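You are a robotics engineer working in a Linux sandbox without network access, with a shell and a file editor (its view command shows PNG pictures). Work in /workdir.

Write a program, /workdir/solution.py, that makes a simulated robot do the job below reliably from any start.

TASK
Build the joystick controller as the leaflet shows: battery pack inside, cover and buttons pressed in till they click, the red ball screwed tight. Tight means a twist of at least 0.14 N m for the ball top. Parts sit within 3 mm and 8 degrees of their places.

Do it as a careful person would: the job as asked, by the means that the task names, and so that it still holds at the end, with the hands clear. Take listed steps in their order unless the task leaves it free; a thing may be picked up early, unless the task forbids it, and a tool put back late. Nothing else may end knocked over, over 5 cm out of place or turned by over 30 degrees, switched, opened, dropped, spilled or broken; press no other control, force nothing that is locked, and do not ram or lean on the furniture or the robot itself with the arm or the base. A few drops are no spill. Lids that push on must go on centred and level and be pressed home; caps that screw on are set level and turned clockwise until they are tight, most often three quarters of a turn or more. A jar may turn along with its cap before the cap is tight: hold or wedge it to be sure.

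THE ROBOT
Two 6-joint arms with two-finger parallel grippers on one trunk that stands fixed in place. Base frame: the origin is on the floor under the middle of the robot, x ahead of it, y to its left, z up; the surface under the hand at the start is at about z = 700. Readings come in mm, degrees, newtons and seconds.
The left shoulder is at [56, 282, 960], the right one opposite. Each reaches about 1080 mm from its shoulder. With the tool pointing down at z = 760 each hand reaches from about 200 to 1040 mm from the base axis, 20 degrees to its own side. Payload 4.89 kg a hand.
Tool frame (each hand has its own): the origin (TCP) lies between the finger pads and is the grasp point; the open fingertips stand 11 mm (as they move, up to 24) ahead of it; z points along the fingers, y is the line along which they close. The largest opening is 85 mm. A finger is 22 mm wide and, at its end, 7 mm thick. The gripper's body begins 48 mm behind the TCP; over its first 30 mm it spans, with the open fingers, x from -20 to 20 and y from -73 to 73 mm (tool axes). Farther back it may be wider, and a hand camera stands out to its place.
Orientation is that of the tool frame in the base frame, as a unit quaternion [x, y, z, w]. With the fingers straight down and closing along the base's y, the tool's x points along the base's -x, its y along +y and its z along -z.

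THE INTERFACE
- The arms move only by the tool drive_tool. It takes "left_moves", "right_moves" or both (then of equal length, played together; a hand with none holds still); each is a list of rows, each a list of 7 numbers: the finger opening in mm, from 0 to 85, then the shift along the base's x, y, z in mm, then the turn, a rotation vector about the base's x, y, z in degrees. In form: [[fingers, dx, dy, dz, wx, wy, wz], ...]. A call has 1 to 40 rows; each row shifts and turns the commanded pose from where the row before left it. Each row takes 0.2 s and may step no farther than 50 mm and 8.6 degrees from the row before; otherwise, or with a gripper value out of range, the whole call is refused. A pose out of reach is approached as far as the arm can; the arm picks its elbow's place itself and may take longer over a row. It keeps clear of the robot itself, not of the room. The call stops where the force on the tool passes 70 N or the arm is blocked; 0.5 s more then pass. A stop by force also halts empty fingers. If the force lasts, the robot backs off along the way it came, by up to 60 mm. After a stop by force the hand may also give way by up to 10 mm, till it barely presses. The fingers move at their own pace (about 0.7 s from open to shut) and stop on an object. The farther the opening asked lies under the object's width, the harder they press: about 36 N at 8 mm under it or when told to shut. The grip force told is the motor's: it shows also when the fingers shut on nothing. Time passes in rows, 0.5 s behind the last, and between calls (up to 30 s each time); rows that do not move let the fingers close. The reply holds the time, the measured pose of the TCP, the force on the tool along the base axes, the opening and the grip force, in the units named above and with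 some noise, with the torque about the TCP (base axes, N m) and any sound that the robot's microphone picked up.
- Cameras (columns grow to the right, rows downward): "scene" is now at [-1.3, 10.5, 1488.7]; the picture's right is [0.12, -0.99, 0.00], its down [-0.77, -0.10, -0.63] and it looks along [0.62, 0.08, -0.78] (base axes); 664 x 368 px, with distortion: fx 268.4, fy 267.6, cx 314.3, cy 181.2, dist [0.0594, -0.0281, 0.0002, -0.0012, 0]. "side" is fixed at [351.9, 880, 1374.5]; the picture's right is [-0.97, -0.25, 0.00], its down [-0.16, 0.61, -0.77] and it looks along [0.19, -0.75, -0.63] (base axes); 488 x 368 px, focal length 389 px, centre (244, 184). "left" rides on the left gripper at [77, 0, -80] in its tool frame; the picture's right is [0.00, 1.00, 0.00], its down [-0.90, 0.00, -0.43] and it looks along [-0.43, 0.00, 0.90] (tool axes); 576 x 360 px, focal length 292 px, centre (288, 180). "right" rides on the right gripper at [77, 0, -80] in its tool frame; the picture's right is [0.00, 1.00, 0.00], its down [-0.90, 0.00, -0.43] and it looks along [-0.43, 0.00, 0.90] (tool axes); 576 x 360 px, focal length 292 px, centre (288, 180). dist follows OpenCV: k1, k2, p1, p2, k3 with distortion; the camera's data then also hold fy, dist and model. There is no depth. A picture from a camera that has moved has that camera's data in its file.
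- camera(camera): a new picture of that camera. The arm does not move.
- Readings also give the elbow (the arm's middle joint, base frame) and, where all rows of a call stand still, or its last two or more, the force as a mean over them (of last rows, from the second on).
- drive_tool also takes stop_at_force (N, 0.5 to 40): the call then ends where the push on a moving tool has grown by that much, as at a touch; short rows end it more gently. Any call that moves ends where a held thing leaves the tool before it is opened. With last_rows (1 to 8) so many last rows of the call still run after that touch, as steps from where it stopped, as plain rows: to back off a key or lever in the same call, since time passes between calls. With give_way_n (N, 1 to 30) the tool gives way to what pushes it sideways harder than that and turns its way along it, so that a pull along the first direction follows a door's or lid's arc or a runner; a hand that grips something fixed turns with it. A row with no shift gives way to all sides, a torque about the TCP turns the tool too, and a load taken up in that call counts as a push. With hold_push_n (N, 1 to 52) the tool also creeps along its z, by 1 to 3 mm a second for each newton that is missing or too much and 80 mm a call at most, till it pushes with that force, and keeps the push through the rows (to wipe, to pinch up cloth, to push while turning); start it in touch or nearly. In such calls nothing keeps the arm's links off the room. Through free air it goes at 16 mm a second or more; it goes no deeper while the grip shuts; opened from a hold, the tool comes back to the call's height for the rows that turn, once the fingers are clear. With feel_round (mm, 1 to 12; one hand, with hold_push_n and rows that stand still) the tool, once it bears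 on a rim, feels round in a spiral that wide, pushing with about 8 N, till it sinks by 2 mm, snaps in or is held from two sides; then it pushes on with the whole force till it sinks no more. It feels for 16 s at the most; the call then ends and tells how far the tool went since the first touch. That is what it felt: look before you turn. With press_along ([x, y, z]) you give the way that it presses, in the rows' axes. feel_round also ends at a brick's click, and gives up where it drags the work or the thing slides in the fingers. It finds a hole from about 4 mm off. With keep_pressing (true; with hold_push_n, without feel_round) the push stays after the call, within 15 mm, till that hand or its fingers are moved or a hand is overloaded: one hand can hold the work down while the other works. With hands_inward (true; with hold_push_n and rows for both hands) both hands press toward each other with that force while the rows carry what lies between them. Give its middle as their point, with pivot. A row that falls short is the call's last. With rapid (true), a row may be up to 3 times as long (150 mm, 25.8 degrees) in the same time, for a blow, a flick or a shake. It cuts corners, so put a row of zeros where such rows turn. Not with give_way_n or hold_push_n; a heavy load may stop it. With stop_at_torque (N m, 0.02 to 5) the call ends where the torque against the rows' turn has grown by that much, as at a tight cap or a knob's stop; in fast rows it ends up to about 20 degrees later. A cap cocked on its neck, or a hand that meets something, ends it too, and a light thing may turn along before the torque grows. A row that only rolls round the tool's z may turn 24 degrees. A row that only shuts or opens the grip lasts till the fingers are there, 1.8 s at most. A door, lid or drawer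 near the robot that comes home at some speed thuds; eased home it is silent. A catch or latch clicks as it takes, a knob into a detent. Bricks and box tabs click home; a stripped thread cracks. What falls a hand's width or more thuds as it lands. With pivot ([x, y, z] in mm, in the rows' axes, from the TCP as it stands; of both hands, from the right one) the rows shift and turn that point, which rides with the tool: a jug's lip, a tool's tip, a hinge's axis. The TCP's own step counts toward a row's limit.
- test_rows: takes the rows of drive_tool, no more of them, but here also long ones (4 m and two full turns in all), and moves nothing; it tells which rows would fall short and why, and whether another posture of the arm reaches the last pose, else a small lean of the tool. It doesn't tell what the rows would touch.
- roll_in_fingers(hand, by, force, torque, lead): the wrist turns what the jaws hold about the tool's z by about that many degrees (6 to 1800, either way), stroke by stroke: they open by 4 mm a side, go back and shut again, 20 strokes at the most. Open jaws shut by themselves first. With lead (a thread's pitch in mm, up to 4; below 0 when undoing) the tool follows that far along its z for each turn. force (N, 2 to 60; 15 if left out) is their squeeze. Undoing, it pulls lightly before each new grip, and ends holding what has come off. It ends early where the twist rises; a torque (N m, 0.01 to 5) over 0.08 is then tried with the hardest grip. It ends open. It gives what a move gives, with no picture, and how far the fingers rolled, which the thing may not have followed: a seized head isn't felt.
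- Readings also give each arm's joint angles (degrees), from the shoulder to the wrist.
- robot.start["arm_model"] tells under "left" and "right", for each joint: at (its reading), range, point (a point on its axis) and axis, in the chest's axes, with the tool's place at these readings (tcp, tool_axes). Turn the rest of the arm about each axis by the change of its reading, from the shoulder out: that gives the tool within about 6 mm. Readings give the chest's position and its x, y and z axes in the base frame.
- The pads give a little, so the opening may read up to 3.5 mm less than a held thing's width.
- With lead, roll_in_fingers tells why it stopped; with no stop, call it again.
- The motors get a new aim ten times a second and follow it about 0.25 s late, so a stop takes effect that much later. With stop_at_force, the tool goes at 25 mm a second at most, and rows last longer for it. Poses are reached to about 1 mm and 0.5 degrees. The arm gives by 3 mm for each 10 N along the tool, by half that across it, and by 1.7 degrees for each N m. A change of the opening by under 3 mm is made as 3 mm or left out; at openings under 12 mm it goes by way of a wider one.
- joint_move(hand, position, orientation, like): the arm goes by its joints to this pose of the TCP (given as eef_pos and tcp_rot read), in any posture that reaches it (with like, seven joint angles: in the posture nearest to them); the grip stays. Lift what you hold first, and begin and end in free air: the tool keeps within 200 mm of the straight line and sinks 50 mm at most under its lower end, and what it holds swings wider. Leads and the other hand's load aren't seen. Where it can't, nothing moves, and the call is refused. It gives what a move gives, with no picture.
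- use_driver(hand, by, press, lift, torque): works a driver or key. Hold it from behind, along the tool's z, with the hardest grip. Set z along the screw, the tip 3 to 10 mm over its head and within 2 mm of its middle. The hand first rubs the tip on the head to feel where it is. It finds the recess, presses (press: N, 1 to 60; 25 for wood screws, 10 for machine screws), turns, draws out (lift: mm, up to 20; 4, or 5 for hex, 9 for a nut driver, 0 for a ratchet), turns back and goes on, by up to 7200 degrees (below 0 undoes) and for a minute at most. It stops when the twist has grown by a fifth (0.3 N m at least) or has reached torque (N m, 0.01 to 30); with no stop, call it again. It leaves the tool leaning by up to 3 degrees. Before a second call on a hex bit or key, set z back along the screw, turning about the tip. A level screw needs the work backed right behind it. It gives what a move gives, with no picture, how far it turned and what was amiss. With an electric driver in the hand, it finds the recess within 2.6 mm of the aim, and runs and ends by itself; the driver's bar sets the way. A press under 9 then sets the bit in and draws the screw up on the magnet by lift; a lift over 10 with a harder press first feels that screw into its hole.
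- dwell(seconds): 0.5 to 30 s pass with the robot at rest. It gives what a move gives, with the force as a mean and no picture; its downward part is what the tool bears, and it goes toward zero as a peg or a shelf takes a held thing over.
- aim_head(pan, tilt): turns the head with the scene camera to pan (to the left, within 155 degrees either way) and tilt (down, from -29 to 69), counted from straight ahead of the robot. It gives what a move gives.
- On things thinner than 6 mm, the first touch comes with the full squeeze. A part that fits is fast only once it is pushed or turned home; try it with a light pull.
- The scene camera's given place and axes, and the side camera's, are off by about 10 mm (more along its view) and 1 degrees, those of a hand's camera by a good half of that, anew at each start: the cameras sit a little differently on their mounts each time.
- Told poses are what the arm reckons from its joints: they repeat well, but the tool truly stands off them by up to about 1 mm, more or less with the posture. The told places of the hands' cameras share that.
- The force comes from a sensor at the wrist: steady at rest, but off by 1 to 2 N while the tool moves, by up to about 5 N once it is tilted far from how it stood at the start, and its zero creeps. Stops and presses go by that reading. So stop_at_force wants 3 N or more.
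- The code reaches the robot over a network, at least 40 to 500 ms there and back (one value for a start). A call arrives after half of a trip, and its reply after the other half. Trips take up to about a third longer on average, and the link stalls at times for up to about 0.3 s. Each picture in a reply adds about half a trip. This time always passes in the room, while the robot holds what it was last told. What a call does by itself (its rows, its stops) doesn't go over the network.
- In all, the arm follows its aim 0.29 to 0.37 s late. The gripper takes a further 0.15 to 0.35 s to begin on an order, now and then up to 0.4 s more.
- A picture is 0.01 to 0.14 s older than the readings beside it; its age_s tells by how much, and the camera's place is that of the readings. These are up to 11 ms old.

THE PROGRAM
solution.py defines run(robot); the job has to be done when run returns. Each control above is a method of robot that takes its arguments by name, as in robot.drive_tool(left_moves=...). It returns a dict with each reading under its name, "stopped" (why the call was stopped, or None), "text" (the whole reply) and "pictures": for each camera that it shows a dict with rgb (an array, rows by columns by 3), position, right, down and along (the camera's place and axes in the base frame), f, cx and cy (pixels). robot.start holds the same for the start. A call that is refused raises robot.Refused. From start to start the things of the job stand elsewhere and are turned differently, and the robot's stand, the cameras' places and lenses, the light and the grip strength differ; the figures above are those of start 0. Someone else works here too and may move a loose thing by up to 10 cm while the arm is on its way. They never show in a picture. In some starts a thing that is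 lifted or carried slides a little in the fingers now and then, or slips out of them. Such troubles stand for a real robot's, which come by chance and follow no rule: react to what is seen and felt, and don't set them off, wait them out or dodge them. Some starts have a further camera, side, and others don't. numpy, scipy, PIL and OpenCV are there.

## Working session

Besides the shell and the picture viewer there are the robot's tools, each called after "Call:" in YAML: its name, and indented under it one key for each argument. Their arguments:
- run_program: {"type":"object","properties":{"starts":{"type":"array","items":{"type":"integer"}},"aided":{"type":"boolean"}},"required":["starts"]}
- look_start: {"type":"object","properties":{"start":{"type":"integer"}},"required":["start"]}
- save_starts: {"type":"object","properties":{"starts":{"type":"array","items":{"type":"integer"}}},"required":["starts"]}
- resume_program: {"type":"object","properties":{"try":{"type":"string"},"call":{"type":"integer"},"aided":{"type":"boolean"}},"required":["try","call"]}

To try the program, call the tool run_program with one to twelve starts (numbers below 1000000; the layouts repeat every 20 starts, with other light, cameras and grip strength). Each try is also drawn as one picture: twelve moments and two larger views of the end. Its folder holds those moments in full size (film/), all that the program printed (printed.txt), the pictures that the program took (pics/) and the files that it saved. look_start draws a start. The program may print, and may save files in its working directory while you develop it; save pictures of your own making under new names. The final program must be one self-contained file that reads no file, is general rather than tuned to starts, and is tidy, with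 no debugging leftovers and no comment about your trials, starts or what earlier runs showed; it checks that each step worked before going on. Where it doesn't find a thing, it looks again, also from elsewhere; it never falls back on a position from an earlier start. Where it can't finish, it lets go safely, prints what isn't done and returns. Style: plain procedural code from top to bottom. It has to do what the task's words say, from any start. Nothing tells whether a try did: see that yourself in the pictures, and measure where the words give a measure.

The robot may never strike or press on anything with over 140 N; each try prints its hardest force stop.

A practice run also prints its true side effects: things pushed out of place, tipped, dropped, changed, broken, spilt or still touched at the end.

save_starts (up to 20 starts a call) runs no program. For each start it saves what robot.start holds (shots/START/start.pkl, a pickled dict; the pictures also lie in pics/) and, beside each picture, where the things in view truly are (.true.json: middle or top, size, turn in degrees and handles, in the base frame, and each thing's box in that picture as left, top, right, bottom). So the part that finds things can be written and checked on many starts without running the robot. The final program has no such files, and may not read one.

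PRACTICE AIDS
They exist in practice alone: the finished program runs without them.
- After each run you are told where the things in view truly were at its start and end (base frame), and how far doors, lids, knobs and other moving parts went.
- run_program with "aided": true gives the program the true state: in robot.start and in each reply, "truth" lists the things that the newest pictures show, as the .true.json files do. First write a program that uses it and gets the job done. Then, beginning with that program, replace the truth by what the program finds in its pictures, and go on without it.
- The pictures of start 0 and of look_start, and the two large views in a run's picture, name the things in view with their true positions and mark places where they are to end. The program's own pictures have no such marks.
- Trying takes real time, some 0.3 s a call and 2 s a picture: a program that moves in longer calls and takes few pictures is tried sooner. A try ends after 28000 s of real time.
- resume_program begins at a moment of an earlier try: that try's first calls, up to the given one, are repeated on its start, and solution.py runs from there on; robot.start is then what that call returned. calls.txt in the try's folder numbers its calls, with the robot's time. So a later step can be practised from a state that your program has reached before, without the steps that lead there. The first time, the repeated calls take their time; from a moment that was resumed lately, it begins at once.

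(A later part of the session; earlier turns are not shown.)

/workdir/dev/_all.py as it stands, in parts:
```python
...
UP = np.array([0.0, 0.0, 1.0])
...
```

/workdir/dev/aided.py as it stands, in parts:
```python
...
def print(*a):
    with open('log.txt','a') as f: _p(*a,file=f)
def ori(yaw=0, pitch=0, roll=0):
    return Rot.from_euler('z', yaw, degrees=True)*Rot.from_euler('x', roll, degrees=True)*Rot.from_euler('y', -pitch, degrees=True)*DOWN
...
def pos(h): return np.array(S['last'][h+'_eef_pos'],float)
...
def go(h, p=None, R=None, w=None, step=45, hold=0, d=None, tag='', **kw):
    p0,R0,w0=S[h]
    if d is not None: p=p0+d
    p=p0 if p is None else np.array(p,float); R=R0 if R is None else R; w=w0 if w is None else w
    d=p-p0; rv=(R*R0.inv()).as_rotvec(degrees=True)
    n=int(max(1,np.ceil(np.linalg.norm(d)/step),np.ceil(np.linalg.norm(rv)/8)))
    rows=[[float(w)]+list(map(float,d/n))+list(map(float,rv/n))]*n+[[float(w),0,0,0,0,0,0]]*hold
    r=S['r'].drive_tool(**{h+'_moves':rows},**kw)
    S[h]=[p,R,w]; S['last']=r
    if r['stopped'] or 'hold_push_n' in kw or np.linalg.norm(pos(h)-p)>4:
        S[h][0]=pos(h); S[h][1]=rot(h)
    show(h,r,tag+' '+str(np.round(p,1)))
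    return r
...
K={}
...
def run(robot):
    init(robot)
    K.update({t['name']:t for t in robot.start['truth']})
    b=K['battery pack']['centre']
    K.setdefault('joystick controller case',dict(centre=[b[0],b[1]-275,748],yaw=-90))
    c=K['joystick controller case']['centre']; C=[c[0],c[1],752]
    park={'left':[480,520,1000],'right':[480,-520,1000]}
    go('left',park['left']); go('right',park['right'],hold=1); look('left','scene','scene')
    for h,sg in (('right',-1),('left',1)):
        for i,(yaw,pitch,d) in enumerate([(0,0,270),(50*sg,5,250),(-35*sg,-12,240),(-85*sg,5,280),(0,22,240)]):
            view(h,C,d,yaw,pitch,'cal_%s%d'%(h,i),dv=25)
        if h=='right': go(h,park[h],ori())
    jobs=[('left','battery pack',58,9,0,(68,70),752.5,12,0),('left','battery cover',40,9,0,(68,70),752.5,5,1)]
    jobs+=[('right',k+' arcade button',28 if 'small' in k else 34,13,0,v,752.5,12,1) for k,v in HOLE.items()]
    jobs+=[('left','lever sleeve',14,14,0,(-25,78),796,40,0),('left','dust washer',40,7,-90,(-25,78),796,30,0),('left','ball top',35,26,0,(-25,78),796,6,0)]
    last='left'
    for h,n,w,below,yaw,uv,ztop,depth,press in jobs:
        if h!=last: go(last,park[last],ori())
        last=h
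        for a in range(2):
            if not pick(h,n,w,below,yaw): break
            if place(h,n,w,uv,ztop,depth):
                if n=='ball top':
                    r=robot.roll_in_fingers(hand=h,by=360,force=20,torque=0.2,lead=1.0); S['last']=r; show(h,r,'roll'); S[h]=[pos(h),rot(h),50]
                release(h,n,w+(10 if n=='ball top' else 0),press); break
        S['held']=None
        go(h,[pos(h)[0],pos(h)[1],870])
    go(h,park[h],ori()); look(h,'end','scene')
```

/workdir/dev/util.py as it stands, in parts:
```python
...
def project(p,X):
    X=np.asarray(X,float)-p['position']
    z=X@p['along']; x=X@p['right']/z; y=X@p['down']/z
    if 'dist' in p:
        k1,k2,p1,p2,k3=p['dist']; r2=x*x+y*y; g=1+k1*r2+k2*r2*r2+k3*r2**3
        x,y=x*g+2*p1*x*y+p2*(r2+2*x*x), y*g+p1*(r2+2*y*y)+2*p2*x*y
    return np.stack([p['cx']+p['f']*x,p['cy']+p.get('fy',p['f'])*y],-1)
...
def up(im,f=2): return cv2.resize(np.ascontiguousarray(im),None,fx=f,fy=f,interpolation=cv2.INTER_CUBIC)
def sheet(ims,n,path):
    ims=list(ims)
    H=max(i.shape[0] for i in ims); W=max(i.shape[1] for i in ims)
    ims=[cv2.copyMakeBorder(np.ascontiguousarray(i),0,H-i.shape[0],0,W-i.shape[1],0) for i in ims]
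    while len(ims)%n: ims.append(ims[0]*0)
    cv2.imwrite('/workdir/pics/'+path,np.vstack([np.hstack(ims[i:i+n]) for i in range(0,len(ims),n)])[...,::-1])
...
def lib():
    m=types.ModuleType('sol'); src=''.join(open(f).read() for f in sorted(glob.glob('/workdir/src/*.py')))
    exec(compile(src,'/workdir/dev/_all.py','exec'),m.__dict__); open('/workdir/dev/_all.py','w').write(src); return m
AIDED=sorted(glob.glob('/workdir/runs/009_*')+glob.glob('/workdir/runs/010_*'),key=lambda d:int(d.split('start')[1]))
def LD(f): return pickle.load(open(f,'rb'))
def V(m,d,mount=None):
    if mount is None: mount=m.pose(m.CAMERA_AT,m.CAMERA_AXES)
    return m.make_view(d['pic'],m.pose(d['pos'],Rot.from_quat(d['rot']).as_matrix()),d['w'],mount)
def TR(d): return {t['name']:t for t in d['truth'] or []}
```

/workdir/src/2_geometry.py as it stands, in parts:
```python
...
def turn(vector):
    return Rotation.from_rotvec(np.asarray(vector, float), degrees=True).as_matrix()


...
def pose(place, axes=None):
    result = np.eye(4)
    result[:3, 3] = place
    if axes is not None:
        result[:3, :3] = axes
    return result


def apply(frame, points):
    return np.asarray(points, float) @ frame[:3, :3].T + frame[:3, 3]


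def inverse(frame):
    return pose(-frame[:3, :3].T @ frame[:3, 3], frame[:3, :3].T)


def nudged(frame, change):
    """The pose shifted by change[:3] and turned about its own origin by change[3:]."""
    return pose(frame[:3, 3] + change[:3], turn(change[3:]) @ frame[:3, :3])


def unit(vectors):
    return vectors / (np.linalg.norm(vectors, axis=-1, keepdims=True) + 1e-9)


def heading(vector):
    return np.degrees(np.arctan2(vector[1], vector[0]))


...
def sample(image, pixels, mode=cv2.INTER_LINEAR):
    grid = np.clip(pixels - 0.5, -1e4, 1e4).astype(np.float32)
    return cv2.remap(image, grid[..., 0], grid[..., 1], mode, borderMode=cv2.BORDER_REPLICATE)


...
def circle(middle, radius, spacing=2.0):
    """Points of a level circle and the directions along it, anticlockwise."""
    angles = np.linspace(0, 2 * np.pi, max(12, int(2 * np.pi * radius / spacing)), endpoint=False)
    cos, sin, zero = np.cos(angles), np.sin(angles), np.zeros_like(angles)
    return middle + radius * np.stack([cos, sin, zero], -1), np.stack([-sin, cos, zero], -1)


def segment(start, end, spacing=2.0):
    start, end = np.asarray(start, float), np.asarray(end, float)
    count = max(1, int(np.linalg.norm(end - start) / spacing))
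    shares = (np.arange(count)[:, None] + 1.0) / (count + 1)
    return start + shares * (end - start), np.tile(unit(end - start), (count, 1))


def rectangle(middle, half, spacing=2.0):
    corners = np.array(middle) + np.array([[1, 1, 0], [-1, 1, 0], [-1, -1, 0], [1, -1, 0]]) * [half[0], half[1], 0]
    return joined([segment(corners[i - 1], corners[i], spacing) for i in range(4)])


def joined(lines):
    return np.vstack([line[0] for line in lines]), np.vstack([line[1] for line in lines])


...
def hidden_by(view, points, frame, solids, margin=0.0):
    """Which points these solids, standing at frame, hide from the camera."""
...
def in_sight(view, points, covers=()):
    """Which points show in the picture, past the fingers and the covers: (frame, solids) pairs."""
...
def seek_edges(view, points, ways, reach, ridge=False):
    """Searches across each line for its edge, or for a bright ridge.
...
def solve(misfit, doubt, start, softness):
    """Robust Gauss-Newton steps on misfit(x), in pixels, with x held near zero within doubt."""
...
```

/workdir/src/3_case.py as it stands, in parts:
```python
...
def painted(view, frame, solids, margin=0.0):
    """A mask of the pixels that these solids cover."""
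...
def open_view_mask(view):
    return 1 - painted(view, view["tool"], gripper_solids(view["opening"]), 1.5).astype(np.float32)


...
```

View /workdir/pics/c.png

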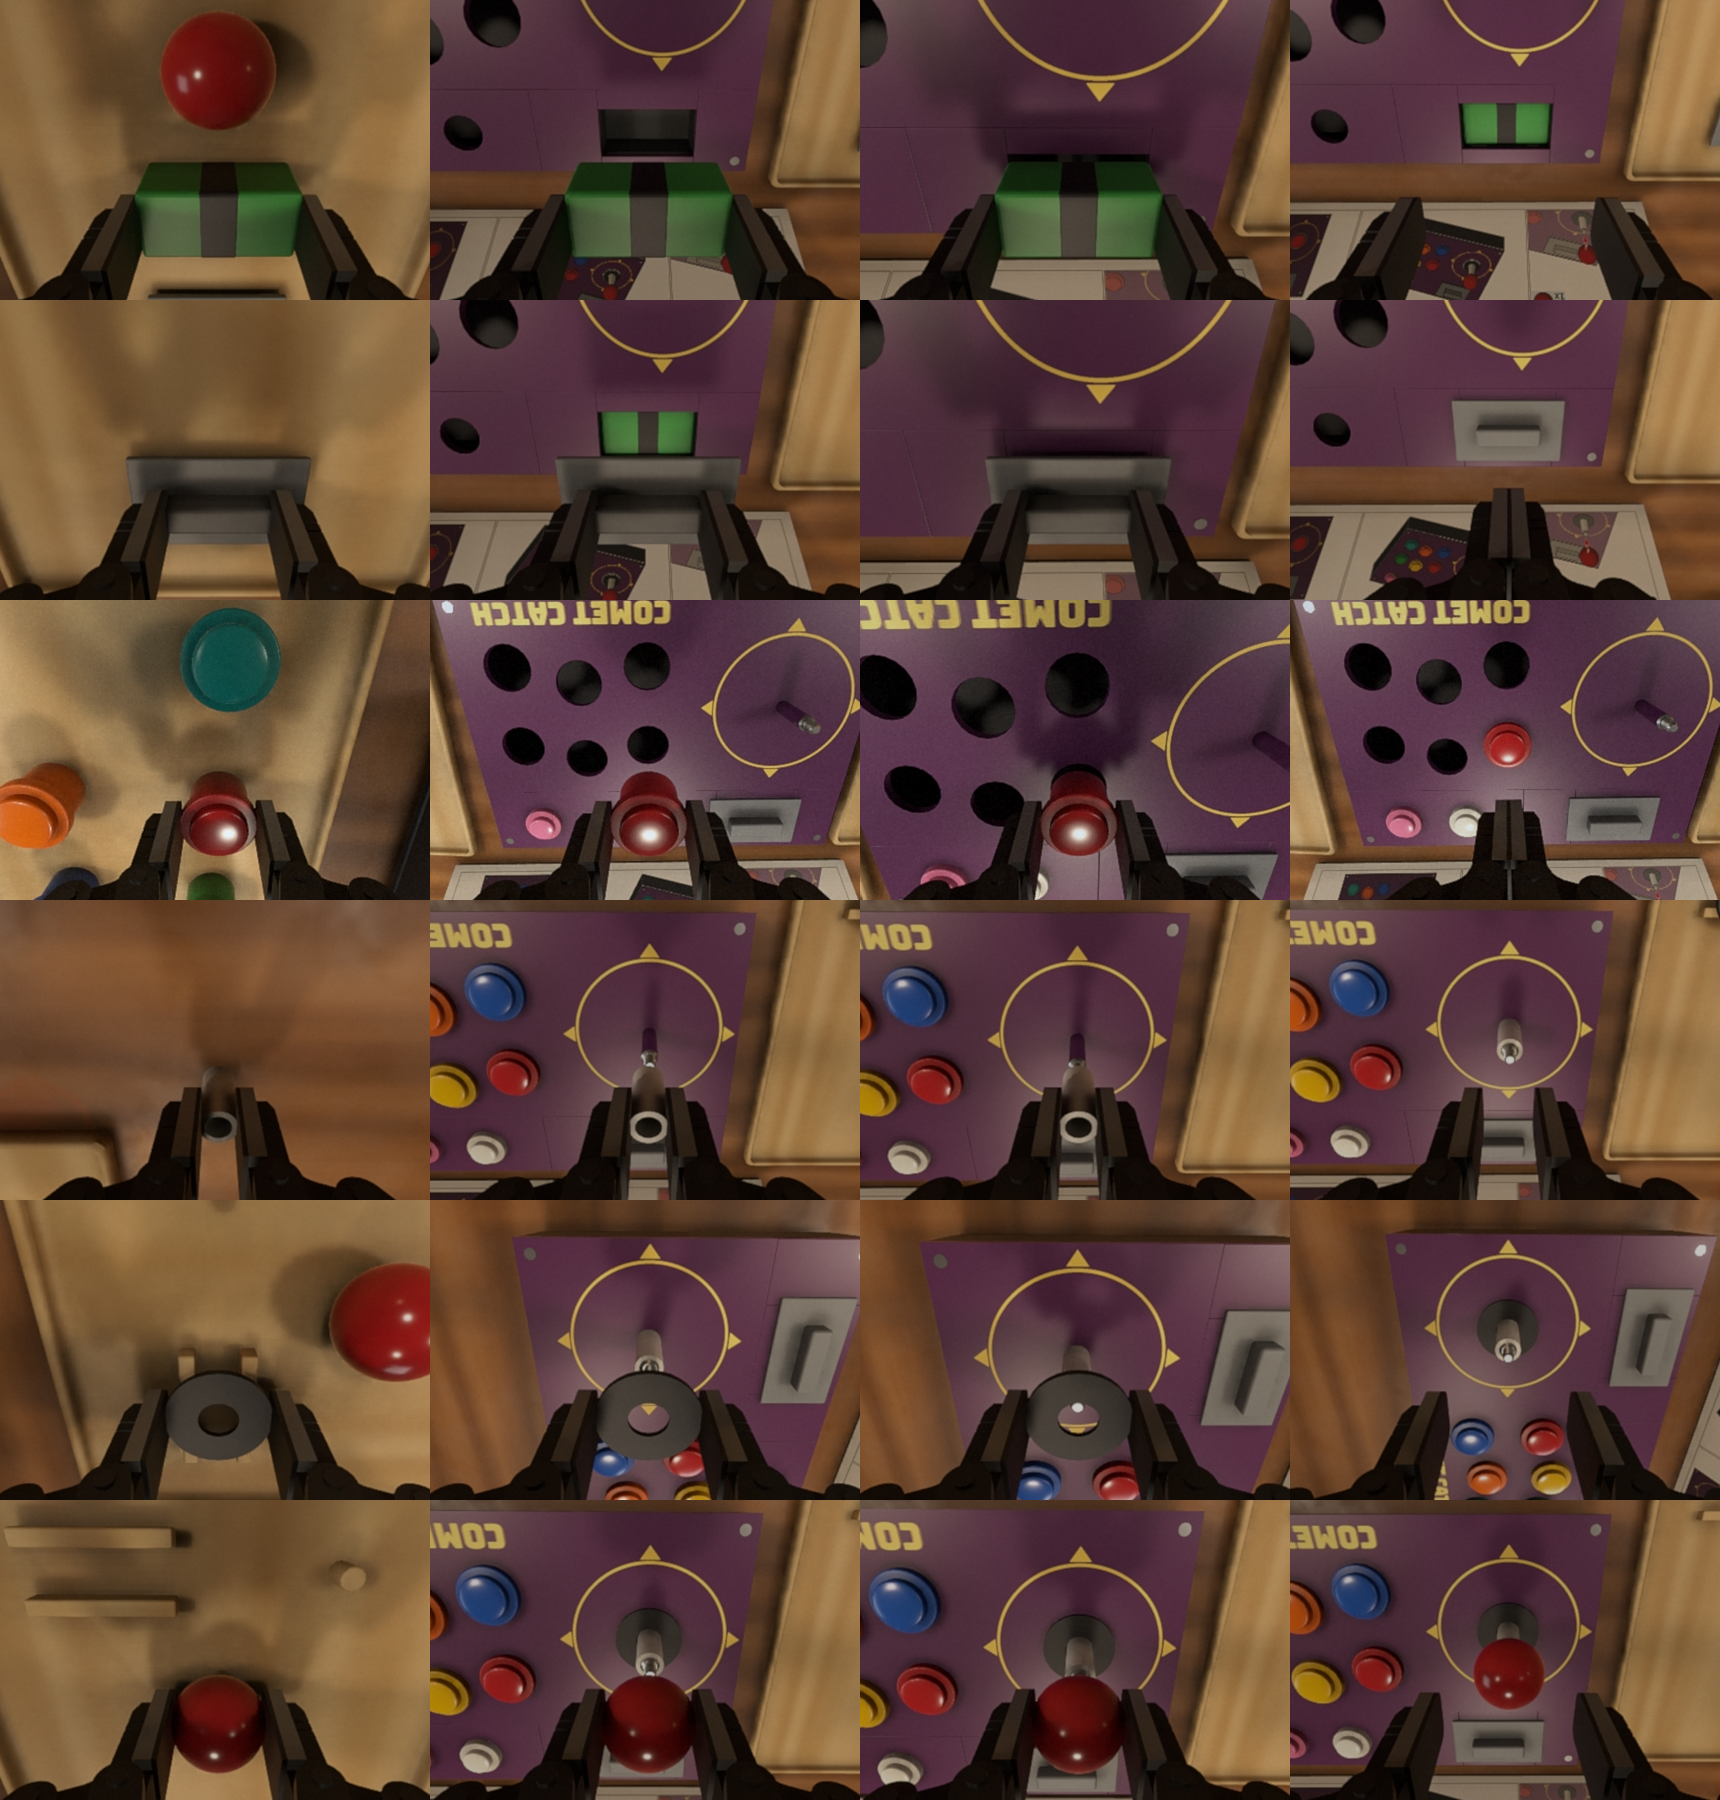

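```bash
cd /workdir; cat > src/4_parts.py <<'E'


# ---------------------------------------------------------------- seeing the parts

def solid_lines(solid, eye):
    """The edges of a solid and its outline as seen from eye, all in the solid's frame."""
    kind, middle, size = solid
    middle = np.array(middle, float)
    if kind == "box":
        lines = [rectangle(middle + side * size[2] * UP, size, 1.5) for side in (-1, 1)]
        for i in (-1, 1):
            for j in (-1, 1):
                corner = middle + [i * size[0], j * size[1], 0]
                lines.append(segment(corner - size[2] * UP, corner + size[2] * UP, 1.5))
        return joined(lines)
    if kind == "drum":
        lines = [circle(middle + side * size[2] * UP, radius, 1.5) for side in (-1, 1) for radius in size[:2] if radius]
        distance = np.hypot(*(eye - middle)[:2])
        if distance > size[0] + 1 and size[2] > 2.5:
            for side in (-1, 1):
                angle = np.radians(heading(eye - middle)) + side * np.arccos(size[0] / distance)
                edge = middle + size[0] * np.array([np.cos(angle), np.sin(angle), 0])
                lines.append(segment(edge - size[2] * UP, edge + size[2] * UP, 1.5))
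        return joined(lines)
    sine = size[0] / np.linalg.norm(eye - middle)
    axes = Rotation.align_vectors([unit(eye - middle)], [UP])[0].as_matrix()
    points, ways = circle(size[0] * sine * UP, size[0] * np.sqrt(1 - sine ** 2), 1.5)
    points, ways = points @ axes.T, ways @ axes.T
    keep = points[:, 2] > -size[2]
    return middle + points[keep], ways[keep]


def part_lines(view, solids, frame, covers=()):
    """The points of a part's edges that show in the view, and the directions along them, in its frame."""
    eye = apply(inverse(frame), view["pose"][:3, 3])
    points, ways = joined([solid_lines(solid, eye) for solid in solids])
    placed = apply(frame, points)
    seen = in_sight(view, placed, covers) & ~hidden_by(view, placed, frame, solids, -0.25)
    return points[seen], ways[seen]


def fit_part(views, solids, frame, doubt, reaches, covers=()):
    """Fits a part's pose to its edges. Returns the pose and the share of its lines that lie on edges."""
    def misfit(x):
        posed = nudged(frame, x)
        return np.concatenate([((project(view, apply(posed, points)) - found) * across).sum(-1) * weight
                               for view, points, found, across, weight in finds])

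    x = np.zeros(6)
    for reach in reaches:
        posed, finds = nudged(frame, x), []
        for view in views:
            points, ways = part_lines(view, solids, posed, covers)
            if len(points):
                finds.append((view, points) + seek_edges(view, apply(posed, points), ways @ posed[:3, :3].T, reach))
        if not finds:
            return frame, 0.0
        x = solve(misfit, doubt, x, 0.3 * reach)
    weights = np.concatenate([find[4] for find in finds])
    return nudged(frame, x), np.sum((np.abs(misfit(x)) < 1.0 * weights) & (weights > 0.1)) / max(len(weights), 30)
E
cat >> dev/util.py <<'E'
MOUNTS=pickle.load(open('/workdir/dev/mounts.pkl','rb')) if os.path.exists('/workdir/dev/mounts.pkl') else {}
NAMES={'battery':'battery pack','cover':'battery cover','white':'small white arcade button','pink':'small pink arcade button','sleeve':'lever sleeve','washer':'dust washer','ball':'ball top'}
NAMES.update({k:k+' arcade button' for k in 'red yellow green blue orange teal'.split()})
def HAND(n): return 'right' if 'button' in NAMES[n] else 'left'
def SN(run): return int(run.split('start')[1])
def PV(m,run,n,k,i=-1):
    fs=sorted(glob.glob(f"{run}/*_{NAMES[n].replace(' ','_')}_{k}.pkl"))
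    if not fs: return None,None
    d=LD(fs[i]); return V(m,d,MOUNTS[SN(run),HAND(n)][0]),TR(d)
def draw(m,v,solids,frame,f=6,pad=14,col=(0,255,255),im=None,crop=True):
    if im is None: im=up(np.clip(v['rgb'],0,255).astype(np.uint8),f)
    pts,_=m.part_lines(v,solids,frame); q=m.project(v,m.apply(frame,pts))*f
    for a in q: cv2.circle(im,(int(a[0]),int(a[1])),1,col,-1)
    if not crop or not len(q): return im
    lo=np.maximum(q.min(0)-pad*f,0).astype(int); hi=(q.max(0)+pad*f).astype(int)
    return im[lo[1]:hi[1],lo[0]:hi[0]]
E
cat > dev/t2.py <<'E'
import sys; sys.path.insert(0,'dev')
from util import *
m=lib()
S={'battery':[("box",(0,0,12),(15,29,12))],
'cover':[("box",(0,0,2),(15,29,2)),("box",(0,0,5.5),(21,35,1.5)),("box",(0,0,12.5),(5,20,5.5))],
'red':[("drum",(0,0,11),(14.4,0,11)),("drum",(0,0,23.5),(17,0,1.5)),("drum",(0,0,28.5),(12.5,0,3.5))],
'white':[("drum",(0,0,11),(11.5,0,11)),("drum",(0,0,23.5),(14,0,1.5)),("drum",(0,0,28.5),(10,0,3.5))],
'sleeve':[("drum",(0,0,16.5),(7,5,16.5))],'washer':[("drum",(0,0,1.5),(20,7.5,1.5))],'ball':[("ball",(0,0,14.5),(17.5,0,14.5))]}
run=AIDED[int(sys.argv[1])]; ims=[]
for n in S:
    v,T=PV(m,run,n,'near'); t=T[NAMES[n]]; print(t)
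    fr=m.pose([t['centre'][0],t['centre'][1],t['foot_top_z'][0]],m.turn([0,0,t['yaw']+90 if n in('battery','cover') else 0]))
    vs=[PV(m,run,n,k)[0] for k in('far','near','grip')]
    f2,sh=m.fit_part(vs[:2],S[n],fr,[5,5,0.3,.01,.01,5],(5,3,2,1.5))
    print(n,f2[:3,3]-fr[:3,3],sh)
    for v,f in zip(vs[1:],(4,3)): ims.append(draw(m,v,S[n],f2,f=f if n not in('battery','cover') else f-1,pad=8))
sheet(ims,4,'c.png')
E
python3 dev/t2.py 0
```

```text
{'name': 'battery pack', 'centre': [690.0, 275.0, 717.0], 'size': [58.0, 30.0, 24.0], 'yaw': -90.0, 'tilt': 0, 'foot_top_z': [705.0, 729.0]}
battery [ 0.66  0.61 -0.85] 0.7393617021276596
{'name': 'battery cover', 'centre': [770.0, 275.0, 714.0], 'size': [70.0, 42.0, 18.0], 'yaw': -90.0, 'tilt': 0, 'foot_top_z': [705.0, 723.0]}
cover [-0.08  0.72 -0.6 ] 0.8343558282208589
{'name': 'red arcade button', 'centre': [648.0, -240.0, 721.0], 'size': [34.0, 34.0, 32.0], 'yaw': 176.0, 'tilt': 0, 'foot_top_z': [705.0, 737.0]}
red [ 0.8  -0.44 -0.22] 0.7593818984547461
{'name': 'small white arcade button', 'centre': [574.0, -315.0, 721.0], 'size': [28.0, 28.0, 32.0], 'yaw': 176.0, 'tilt': 0, 'foot_top_z': [705.0, 737.0]}
white [ 1.69 -0.65 -0.23] 0.7526315789473684
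{'name': 'lever sleeve', 'centre': [498.0, 428.0, 716.0], 'size': [14.0, 14.0, 33.0], 'yaw': -140.0, 'tilt': 0, 'foot_top_z': [700.0, 733.0]}
sleeve [-0.6   0.68 -0.01] 0.9036697247706422
{'name': 'dust washer', 'centre': [585.0, 235.0, 714.0], 'size': [40.0, 40.0, 3.0], 'yaw': -90.0, 'tilt': 0, 'foot_top_z': [713.0, 716.0]}
washer [ 0.17  0.36 -0.17] 0.9401709401709402
{'name': 'ball top', 'centre': [637.0, 275.0, 721.0], 'size': [35.0, 35.0, 32.0], 'yaw': -180.0, 'tilt': 0, 'foot_top_z': [705.0, 737.0]}
ball [ 0.91  0.35 -0.37] 0.696551724137931
```

View /workdir/pics/c.png

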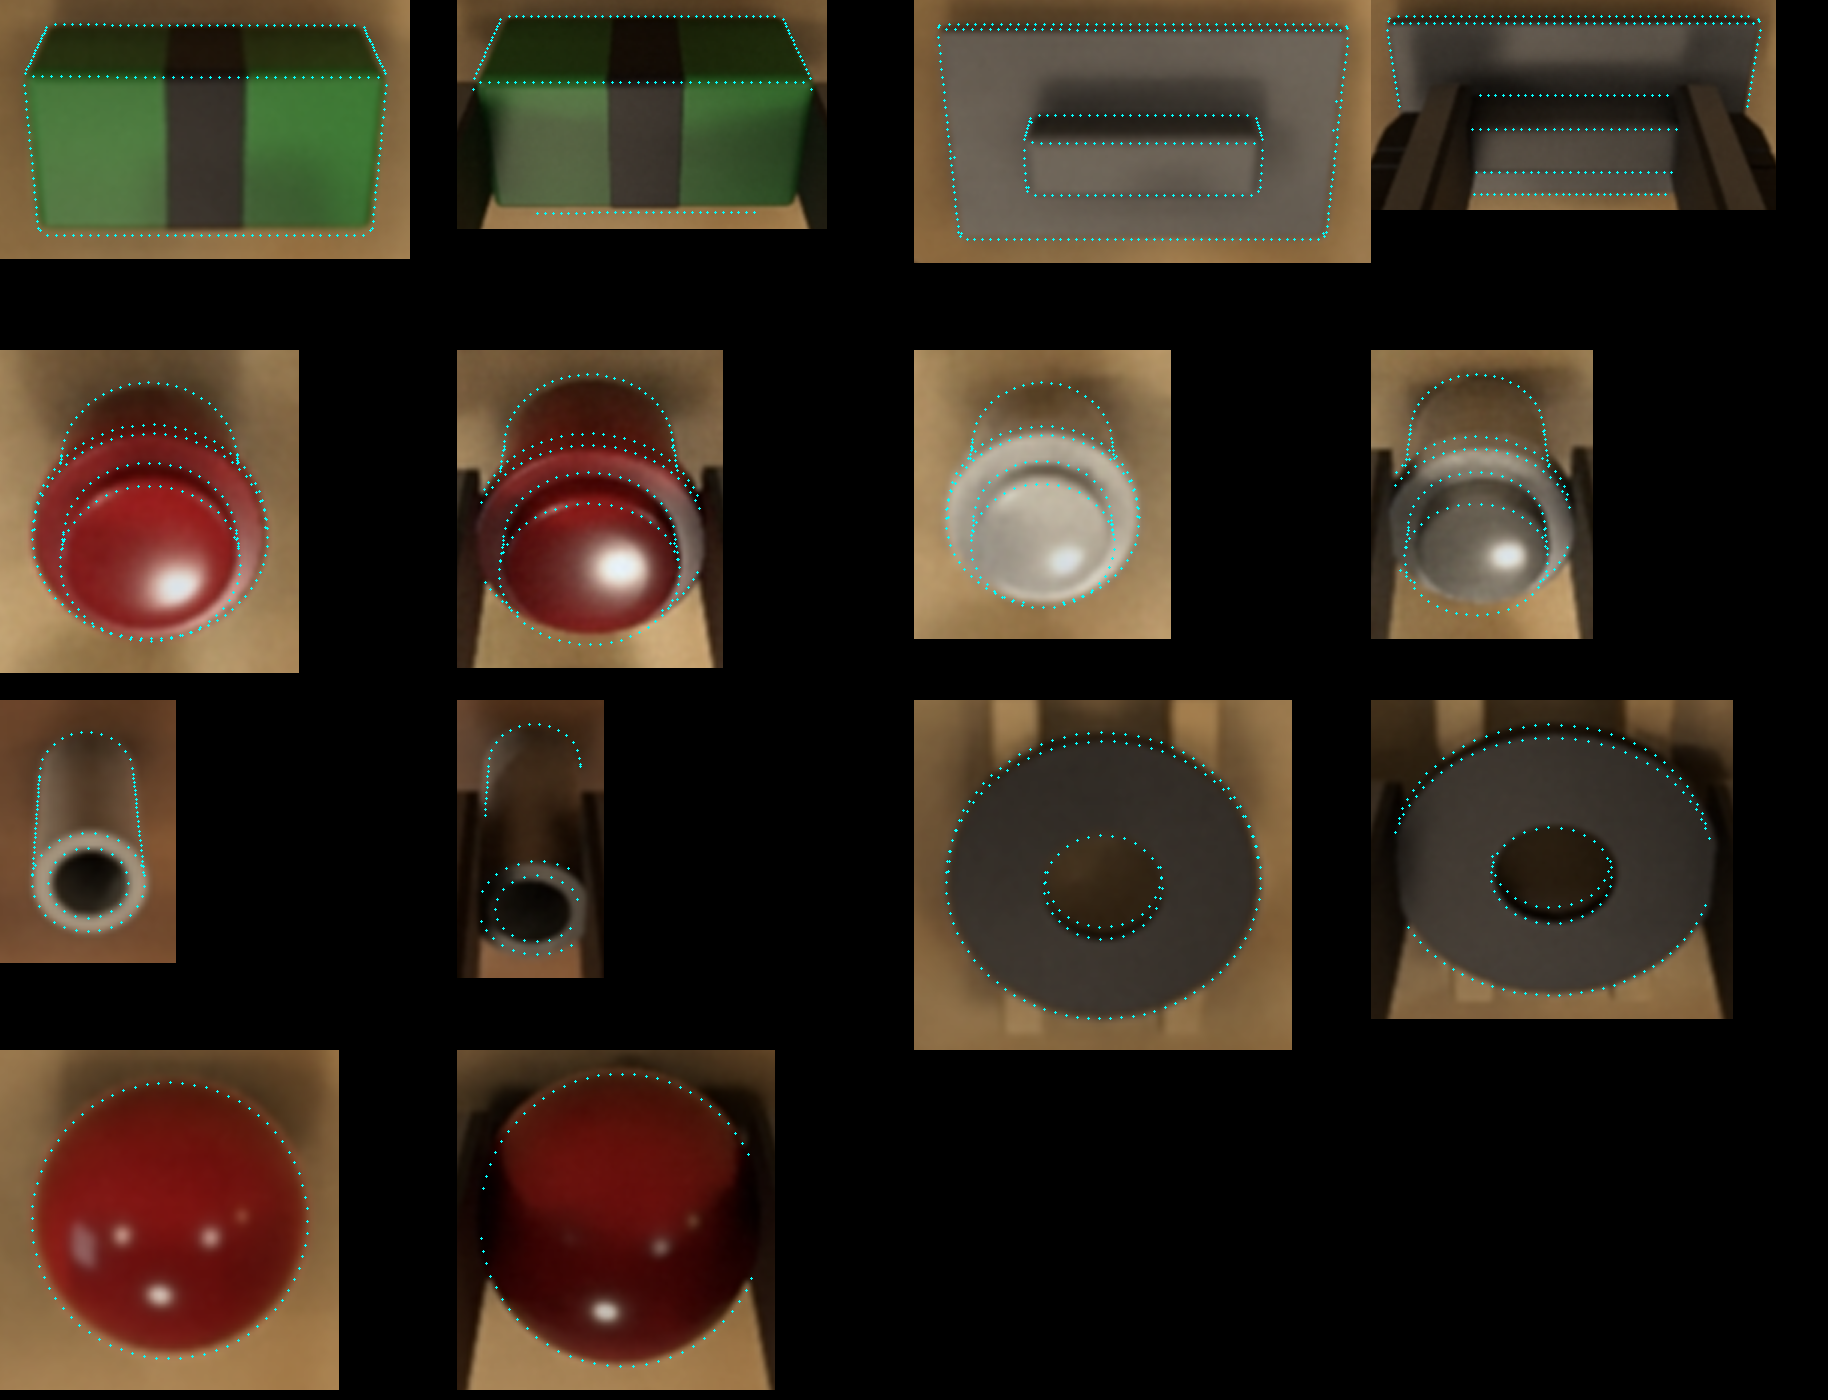

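```bash
cd /workdir; cat > dev/t3.py <<'E'
import sys; sys.path.insert(0,'dev')
from util import *
m=lib()
def btn(p): return [("drum",(0,0,p[1]/2),(p[0],0,p[1]/2)),("drum",(0,0,(p[1]+p[3])/2),(p[2],0,(p[3]-p[1])/2)),("drum",(0,0,(p[3]+p[5])/2),(p[4],0,(p[5]-p[3])/2))]
M={'battery':(lambda p:[("box",(0,0,12),(p[0],p[1],p[2]))],[14.6,28.6,11.6]),
'cover':(lambda p:[("box",(0,0,(p[2]+p[3])/2),(p[0],p[1],(p[3]-p[2])/2)),("box",(0,0,(p[3]+p[6])/2),(p[4],p[5],(p[6]-p[3])/2))],[21,35,4,6.5,5,20,18]),
'blue':(btn,[14.4,22,17,25,12.5,30.5]),'pink':(btn,[11.5,22,14,25,10,30.5]),
'sleeve':(lambda p:[("drum",(0,0,p[2]/2),(p[0],p[1],p[2]/2))],[7,4.8,33]),
'washer':(lambda p:[("drum",(0,0,p[2]/2),(p[0],p[1],p[2]/2))],[20,7.5,2.5]),
'ball':(lambda p:[("ball",(0,0,p[1]),(p[0],0,p[1]))],[17.3,14.5])}
for n in sys.argv[1:]:
    f,p=M[n]; p=np.array(p,float); data=[]
    for run in AIDED:
        v,T=PV(m,run,n,'near')
        if v is None: continue
        t=T[NAMES[n]]; vf,Tf=PV(m,run,n,'far')
        if t['tilt']>0 or Tf[NAMES[n]]['centre']!=t['centre']: continue
        dz=MOUNTS[SN(run),HAND(n)][1][2,3]-752.5
        fr=m.pose([t['centre'][0],t['centre'][1],t['foot_top_z'][0]+dz],m.turn([0,0,t['yaw']+90 if n in('battery','cover') else 0]))
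        f2,sh=m.fit_part([vf,v],f(p),fr,[5,5,0.01,.01,.01,5],(5,3,2))
        data.append(([vf,v],f2,fr))
    def score(p,show=False):
        tot=[]
        for vs,fr,f0 in data:
            f2,sh=m.fit_part(vs,f(p),fr,[5,5,0.01,.01,.01,5],(2,))
            e=[];W=[]
            for v in vs[1:]:
                pts,ways=m.part_lines(v,f(p),f2); P=m.apply(f2,pts)
                fo,ac,w=m.seek_edges(v,P,ways@f2[:3,:3].T,2); r=((m.project(v,P)-fo)*ac).sum(-1)
                e.append(w*np.exp(-0.5*(r/0.5)**2))
            tot.append(np.concatenate(e).mean())
            if show: print('  ',f2[:3,3]-f0[:3,3],round(sh,2))
        return np.mean(tot)
    best=score(p)
    for step in (0.6,0.3,0.15):
        for i in range(len(p)):
            for s in (1,-1):
                ok=False
                while True:
                    q=p.copy(); q[i]+=s*step; sc=score(q)
                    if sc>best: best,p,ok=sc,q,True
                    else: break
                if ok: break
    print(n,p,best); score(p,True)
E
(python3 dev/t3.py battery cover sleeve washer > /tmp/a.txt &  python3 dev/t3.py blue pink ball > /tmp/b.txt; wait); paste /tmp/a.txt /tmp/b.txt | expand -t 60
```

```text
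battery [14.45 28.45 11.45] 0.7127037882385027              blue [13.95 19.6  16.7  25.   12.5  31.1 ] 0.6405978007555622
   [-0.32  0.55 -0.  ] 1.0                                     [ 0.57 -0.02 -0.  ] 0.81
   [ 0.17  1.26 -0.  ] 0.99                                    [-0.05  0.48 -0.  ] 0.8
   [-0.39 -0.81 -0.  ] 1.0                                     [ 1.39  0.2  -0.  ] 0.79
   [-1.15 -0.17 -0.  ] 0.91                                    [ 0.87 -0.13 -0.  ] 0.8
   [-1.34  0.88 -0.  ] 0.93                                    [ 0.61  0.01 -0.  ] 0.79
   [-0.01 -0.3  -0.  ] 0.99                                    [-0.13 -0.11 -0.  ] 0.82
   [-0.29 -0.2  -0.  ] 0.87                                    [-0.24 -0.18 -0.  ] 0.8
   [-1.88  0.28 -0.  ] 0.94                                    [ 0.95 -0.04 -0.  ] 0.79
   [-0.96  0.36 -0.  ] 0.89                                    [ 0.17  1.45 -0.  ] 0.82
   [ 0.31  0.53 -0.  ] 1.0                                     [ 0.13  0.31 -0.  ] 0.8
   [-0.1   0.75 -0.  ] 1.0                                     [ 0.93 -0.41 -0.  ] 0.78
   [-0.87  0.48 -0.  ] 0.99                                    [ 0.69  0.12 -0.  ] 0.83
   [-0.25  0.5  -0.  ] 1.0                                     [ 1.1  -0.25 -0.  ] 0.79
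cover [20.85 34.85  1.6   5.75  5.3  19.4  15.3 ] 0.7238884637085504                                                       [ 1.21  0.08 -0.  ] 0.81
   [ 0.2   0.72 -0.  ] 0.94                                 pink [11.2 23.5 13.4 25.   9.4 29.3] 0.5969525626863362
   [ 0.45  1.19 -0.  ] 0.95                                    [ 1.3  -0.41 -0.  ] 0.8
   [ 0.11 -0.68 -0.  ] 0.97                                    [ 0.66 -0.1  -0.  ] 0.8
   [-0.77 -0.49 -0.  ] 0.94                                    [ 1.61 -0.31 -0.  ] 0.82
   [-0.99  0.57 -0.  ] 0.92                                    [ 0.33  0.75 -0.  ] 0.85
   [ 0.15 -0.24 -0.  ] 0.96                                    [ 0.57 -0.2  -0.  ] 0.82
   [-1.39 -0.13 -0.  ] 0.9                                     [ 0.72  0.55 -0.  ] 0.8
   [-0.55  0.16 -0.  ] 0.92                                    [-0.05 -0.67 -0.  ] 0.74
   [ 0.84  0.51 -0.  ] 0.94                                    [ 0.99 -0.26 -0.  ] 0.87
   [ 0.38  0.33 -0.  ] 0.92                                    [ 0.19  1.   -0.  ] 0.77
   [-0.19 -0.15 -0.  ] 0.94                                    [ 0.28 -0.1  -0.  ] 0.72
   [ 0.35  0.46 -0.  ] 0.95                                    [ 0.78  0.14 -0.  ] 0.84
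sleeve [ 7.15  4.65 32.4 ] 0.8221245755108423                  [ 1.17  0.26 -0.  ] 0.82
   [-0.44  0.75 -0.  ] 0.95                                    [ 0.33 -0.05 -0.  ] 0.8
   [-0.42  1.32  0.  ] 0.96                                 ball [17.3  12.55] 0.8225511029864965
   [ 0.16 -0.41  0.  ] 0.99                                    [ 1.13  0.48 -0.  ] 0.97
   [-1.12 -0.05 -0.  ] 0.94                                    [ 0.52  1.31 -0.  ] 1.0
   [-1.11  0.61 -0.  ] 0.86                                    [ 0.97 -0.64 -0.  ] 0.92
   [ 0.3  -0.24 -0.  ] 1.0                                     [-0.1   0.16 -0.  ] 0.78
   [-0.25  0.01 -0.  ] 0.93                                    [-0.16  1.19 -0.  ] 0.76
   [-1.57  0.09 -0.  ] 0.93                                    [ 0.95 -0.22 -0.  ] 0.94
   [-0.03  0.6  -0.  ] 0.93                                    [ 1.01 -0.04 -0.  ] 0.96
   [-0.37  0.34  0.  ] 0.99                                    [-0.61  0.27 -0.  ] 0.85
   [ 0.41  0.44 -0.  ] 0.98                                    [ 1.    0.43 -0.  ] 0.89
   [-0.04  0.59 -0.  ] 0.93                                    [ 0.78  0.64 -0.  ] 0.97
   [-0.94  0.8   0.  ] 0.92                                    [ 1.59  0.33 -0.  ] 0.97
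   [-0.34  0.28 -0.  ] 1.0                                     [ 1.48  0.28 -0.  ] 0.99
washer [20.    7.65  2.5 ] 0.7134989069395005                  [ 0.98  0.24 -0.  ] 0.94
   [ 0.17  0.45 -0.  ] 0.92                                    [ 1.31  0.09 -0.  ] 0.93
   [-0.54  1.06  0.  ] 0.91                                 
   [-0.17 -0.39 -0.  ] 0.92                                 
   [-0.41  0.36 -0.  ] 0.86                                 
   [-0.21  0.87 -0.  ] 0.84                                 
   [-0.46  0.26 -0.  ] 0.93                                 
   [-0.2   0.24 -0.  ] 0.9                                  
   [-1.01  0.73 -0.  ] 0.86                                 
   [ 0.57  0.5  -0.  ] 0.84                                 
   [-0.37 -0.04  0.  ] 0.91                                 
   [0.66 0.16 0.  ] 0.92                                    
   [ 0.37  0.74 -0.  ] 0.9                                  
   [ 0.24  0.82 -0.  ] 0.91                                 
   [0.02 0.48 0.  ] 0.93                                    
```

```bash
cd /workdir; cat > dev/t4.py <<'E'
import sys; sys.path.insert(0,'dev')
from util import *
m=lib()
def btn(p): return [("drum",(0,0,p[1]/2),(p[0],0,p[1]/2)),("drum",(0,0,(p[1]+p[3])/2),(p[2],0,(p[3]-p[1])/2)),("drum",(0,0,(p[3]+p[5])/2),(p[4],0,(p[5]-p[3])/2))]
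S={'battery':[("box",(0,18,23),(12,8,.5))],'cover':[("box",(0,0,5.5),(19,33,1))],'sleeve':[("drum",(0,0,16.5),(6,5,16))],'washer':[("box",(0,14,1.5),(6,3,1))],'ball':[("ball",(0,0,14.5),(15,0,12))]}
for k in 'red yellow green blue orange teal'.split(): S[k]=[("drum",(0,0,28),(12,0,2))]
for k in 'white pink'.split(): S[k]=[("drum",(0,0,28),(9,0,2))]
def lr(c): return np.log((c[0]+4)/(c[1]+4)),np.log((c[2]+4)/(c[1]+4)),np.log(c[1]+4)
rows={}
for run in AIDED:
    s=SN(run)
    for h in ('left','right'):
        v=V(m,LD(f'{run}/cal_{h}0.pkl'),MOUNTS[s,h][0]); case=MOUNTS[s,h][1]
        def at(P): return np.median(m.sample(v['rgb'],m.project(v,m.apply(case,P))[None])[0],0)
        u,w=np.meshgrid(np.arange(-60,60,5.),np.arange(10,40,5.)); panel=at(np.stack([u.ravel(),w.ravel(),0*u.ravel()],-1))
        ring=at(m.circle(np.array(m.SHAFT+(0,)),m.DIAL_RADIUS)[0])
        rows.setdefault('panel',[]).append((s,h)+lr(panel)); rows.setdefault('ring',[]).append((s,h)+lr(ring))
    for n in S:
        for k in ('far','near'):
            v,T=PV(m,run,n,k)
            if v is None: continue
            t=T[NAMES[n]]
            if t['tilt']>0: continue
            fr=m.pose([t['centre'][0],t['centre'][1],t['foot_top_z'][0]])
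            mk=m.painted(v,fr,S[n]); c=np.median(v['rgb'][mk],0)
            ring=m.painted(v,fr,[("drum",(0,0,0),(45,0,.1))])&~m.painted(v,fr,[("drum",(0,0,15),(28,0,15))])&(m.open_view_mask(v)>0)
            b=np.median(v['rgb'][ring],0)
            rows.setdefault(n,[]).append((s,HAND(n))+lr(c))
            if t['foot_top_z'][0]>702: rows.setdefault('tray',[]).append((s,HAND(n))+lr(b)); rows.setdefault(n+'-tray',[]).append((s,HAND(n))+tuple(np.array(lr(c))-lr(b)))
            else: rows.setdefault('table',[]).append((s,HAND(n))+lr(b))
pickle.dump(rows,open('/tmp/col.pkl','wb'))
ref={(r[0],r[1]):np.array(r[2:]) for r in rows['panel']}
tr={}
for r in rows['tray']: tr.setdefault(r[:2],[]).append(r[2:])
print('tray within-run sd',np.mean([np.std(x,0) for x in tr.values()],0))
tr={k:np.median(x,0) for k,x in tr.items()}
for n,R in rows.items():
    A=np.array([r[2:] for r in R]); line=f'{n:13s} {A.mean(0)} sd {A.std(0)}'
    if '-' not in n:
        B=np.array([np.array(r[2:])-ref[r[:2]] for r in R]); C=np.array([np.array(r[2:])-tr[r[:2]] for r in R]); line+=f'  vs panel sd {B.std(0)}  vs tray {C.mean(0)} sd {C.std(0)}'
    print(line)
E
python3 dev/t4.py
```

```text
tray within-run sd [0.02 0.03 0.11]
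panel         [0.45 0.26 4.41] sd [0.06 0.05 0.19]  vs panel sd [0. 0. 0.]  vs tray [ 0.23  0.66 -0.68] sd [0.06 0.06 0.12]
ring          [ 0.14 -0.38  5.24] sd [0.05 0.07 0.15]  vs panel sd [0.07 0.08 0.12]  vs tray [-0.08  0.02  0.15] sd [0.05 0.06 0.11]
battery       [-0.62 -0.71  5.12] sd [0.06 0.06 0.16]  vs panel sd [0.1  0.09 0.13]  vs tray [-0.86 -0.31  0.05] sd [0.05 0.04 0.1 ]
tray          [ 0.22 -0.39  5.08] sd [0.06 0.05 0.2 ]  vs panel sd [0.06 0.07 0.15]  vs tray [ 0.    0.01 -0.02] sd [0.03 0.03 0.11]
battery-tray  [-0.9  -0.28  0.24] sd [0.05 0.04 0.06]
cover         [ 0.07 -0.08  4.86] sd [0.02 0.03 0.14]  vs panel sd [0.06 0.06 0.12]  vs tray [-0.17  0.33 -0.19] sd [0.01 0.01 0.09]
cover-tray    [-0.17  0.25 -0.14] sd [0.01 0.02 0.04]
sleeve        [ 0.2  -0.25  4.87] sd [0.03 0.04 0.19]  vs panel sd [0.05 0.06 0.17]  vs tray [-0.04  0.16 -0.2 ] sd [0.03 0.04 0.13]
table         [ 0.39 -0.46  4.7 ] sd [0.01 0.04 0.19]  vs panel sd [0.07 0.1  0.2 ]  vs tray [ 0.15 -0.05 -0.34] sd [0.01 0.03 0.07]
washer        [ 0.09 -0.08  4.27] sd [0.02 0.03 0.17]  vs panel sd [0.06 0.05 0.17]  vs tray [-0.15  0.33 -0.8 ] sd [0.01 0.02 0.11]
washer-tray   [-0.14  0.31 -0.84] sd [0.02 0.02 0.12]
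ball          [ 1.44 -0.16  3.71] sd [0.04 0.04 0.17]  vs panel sd [0.07 0.06 0.17]  vs tray [ 1.2   0.25 -1.35] sd [0.03 0.03 0.1 ]
ball-tray     [ 1.2   0.25 -1.38] sd [0.04 0.03 0.07]
red           [ 1.32 -0.04  3.95] sd [0.11 0.03 0.26]  vs panel sd [0.07 0.06 0.13]  vs tray [ 1.12  0.35 -1.16] sd [0.07 0.02 0.14]
red-tray      [ 1.11  0.33 -1.11] sd [0.07 0.03 0.09]
yellow        [ 0.19 -1.5   5.25] sd [0.09 0.52 0.18]  vs panel sd [0.07 0.55 0.12]  vs tray [-0.01 -1.11  0.14] sd [0.05 0.5  0.1 ]
yellow-tray   [-0.02 -1.09  0.22] sd [0.05 0.5  0.08]
green         [-0.79 -0.7   4.99] sd [0.03 0.05 0.23]  vs panel sd [0.08 0.08 0.12]  vs tray [-0.99 -0.32 -0.12] sd [0.07 0.03 0.11]
green-tray    [-0.99 -0.31 -0.07] sd [0.07 0.03 0.06]
blue          [-0.54  0.56  4.63] sd [0.04 0.04 0.22]  vs panel sd [0.09 0.07 0.11]  vs tray [-0.74  0.95 -0.48] sd [0.07 0.07 0.09]
blue-tray     [-0.76  0.97 -0.44] sd [0.07 0.06 0.07]
orange        [ 0.62 -0.92  4.84] sd [0.16 0.26 0.23]  vs panel sd [0.13 0.28 0.14]  vs tray [ 0.42 -0.53 -0.26] sd [0.1  0.24 0.13]
orange-tray   [ 0.42 -0.54 -0.32] sd [0.1  0.23 0.11]
teal          [-1.07 -0.11  5.04] sd [0.07 0.03 0.23]  vs panel sd [0.12 0.06 0.17]  vs tray [-1.27  0.28 -0.07] sd [0.11 0.02 0.15]
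teal-tray     [-1.26  0.25 -0.11] sd [0.11 0.03 0.09]
white         [ 0.04 -0.07  5.41] sd [0.04 0.04 0.14]  vs panel sd [0.06 0.07 0.18]  vs tray [-0.16  0.32  0.3 ] sd [0.06 0.03 0.17]
white-tray    [-0.15  0.29  0.2 ] sd [0.06 0.04 0.12]
pink          [0.56 0.19 4.81] sd [0.13 0.03 0.25]  vs panel sd [0.1  0.06 0.14]  vs tray [ 0.36  0.58 -0.3 ] sd [0.08 0.04 0.13]
pink-tray     [ 0.35  0.59 -0.22] sd [0.07 0.04 0.08]
sleeve-tray   [-0.06  0.16 -0.19] sd [0.04 0.04 0.06]
```

```bash
cd /workdir
python3 - <<'E'
s=open('/workdir/dev/aided.py').read()
s=s[:s.index("    jobs=[('left','battery pack'")]
s+='''    go('left',park['left'],ori())
    for h,sg,names in (('left',1,['battery pack','battery cover','lever sleeve','dust washer','ball top']),('right',-1,['green arcade button','small pink arcade button','small white arcade button'])):
        for n in names:
            c=K[n]['centre']
            go(h,[c[0]-30,c[1],900],ori(),hold=1)
            for i,(yaw,pitch,d) in enumerate([(0,0,175),(0,22,175),(-80,0,175),(-120*sg,-10,185),(80,0,175),(120*sg,-10,185),(0,-15,185)]):
                go(h,[pos(h)[0],pos(h)[1],880],ori(yaw,pitch))
                view(h,c,d,yaw,pitch,'%s_m%d'%(n.replace(' ','_'),i),dv=15,w=85)
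            go(h,[pos(h)[0],pos(h)[1],900],ori())
        go(h,park[h],ori())
'''
s=s.replace("    d=p-p0; rv=(R*R0.inv()).as_rotvec(degrees=True)\n","""    d=p-p0; rv=(R*R0.inv()).as_rotvec(degrees=True)
    y0=np.degrees(np.arctan2(*R0.apply([0,1,0])[1::-1]))-90; y1=np.degrees(np.arctan2(*R.apply([0,1,0])[1::-1]))-90
    y0=(y0+180)%360-180; y1=(y1+180)%360-180
    if abs(y1-y0)>150:
        go(h,p0,ori((y0+y1)/2)); return go(h,p,R,w,step,hold,**kw)
""")
open('/workdir/solution.py','w').write(s)
E
```

```text
(no output)
```

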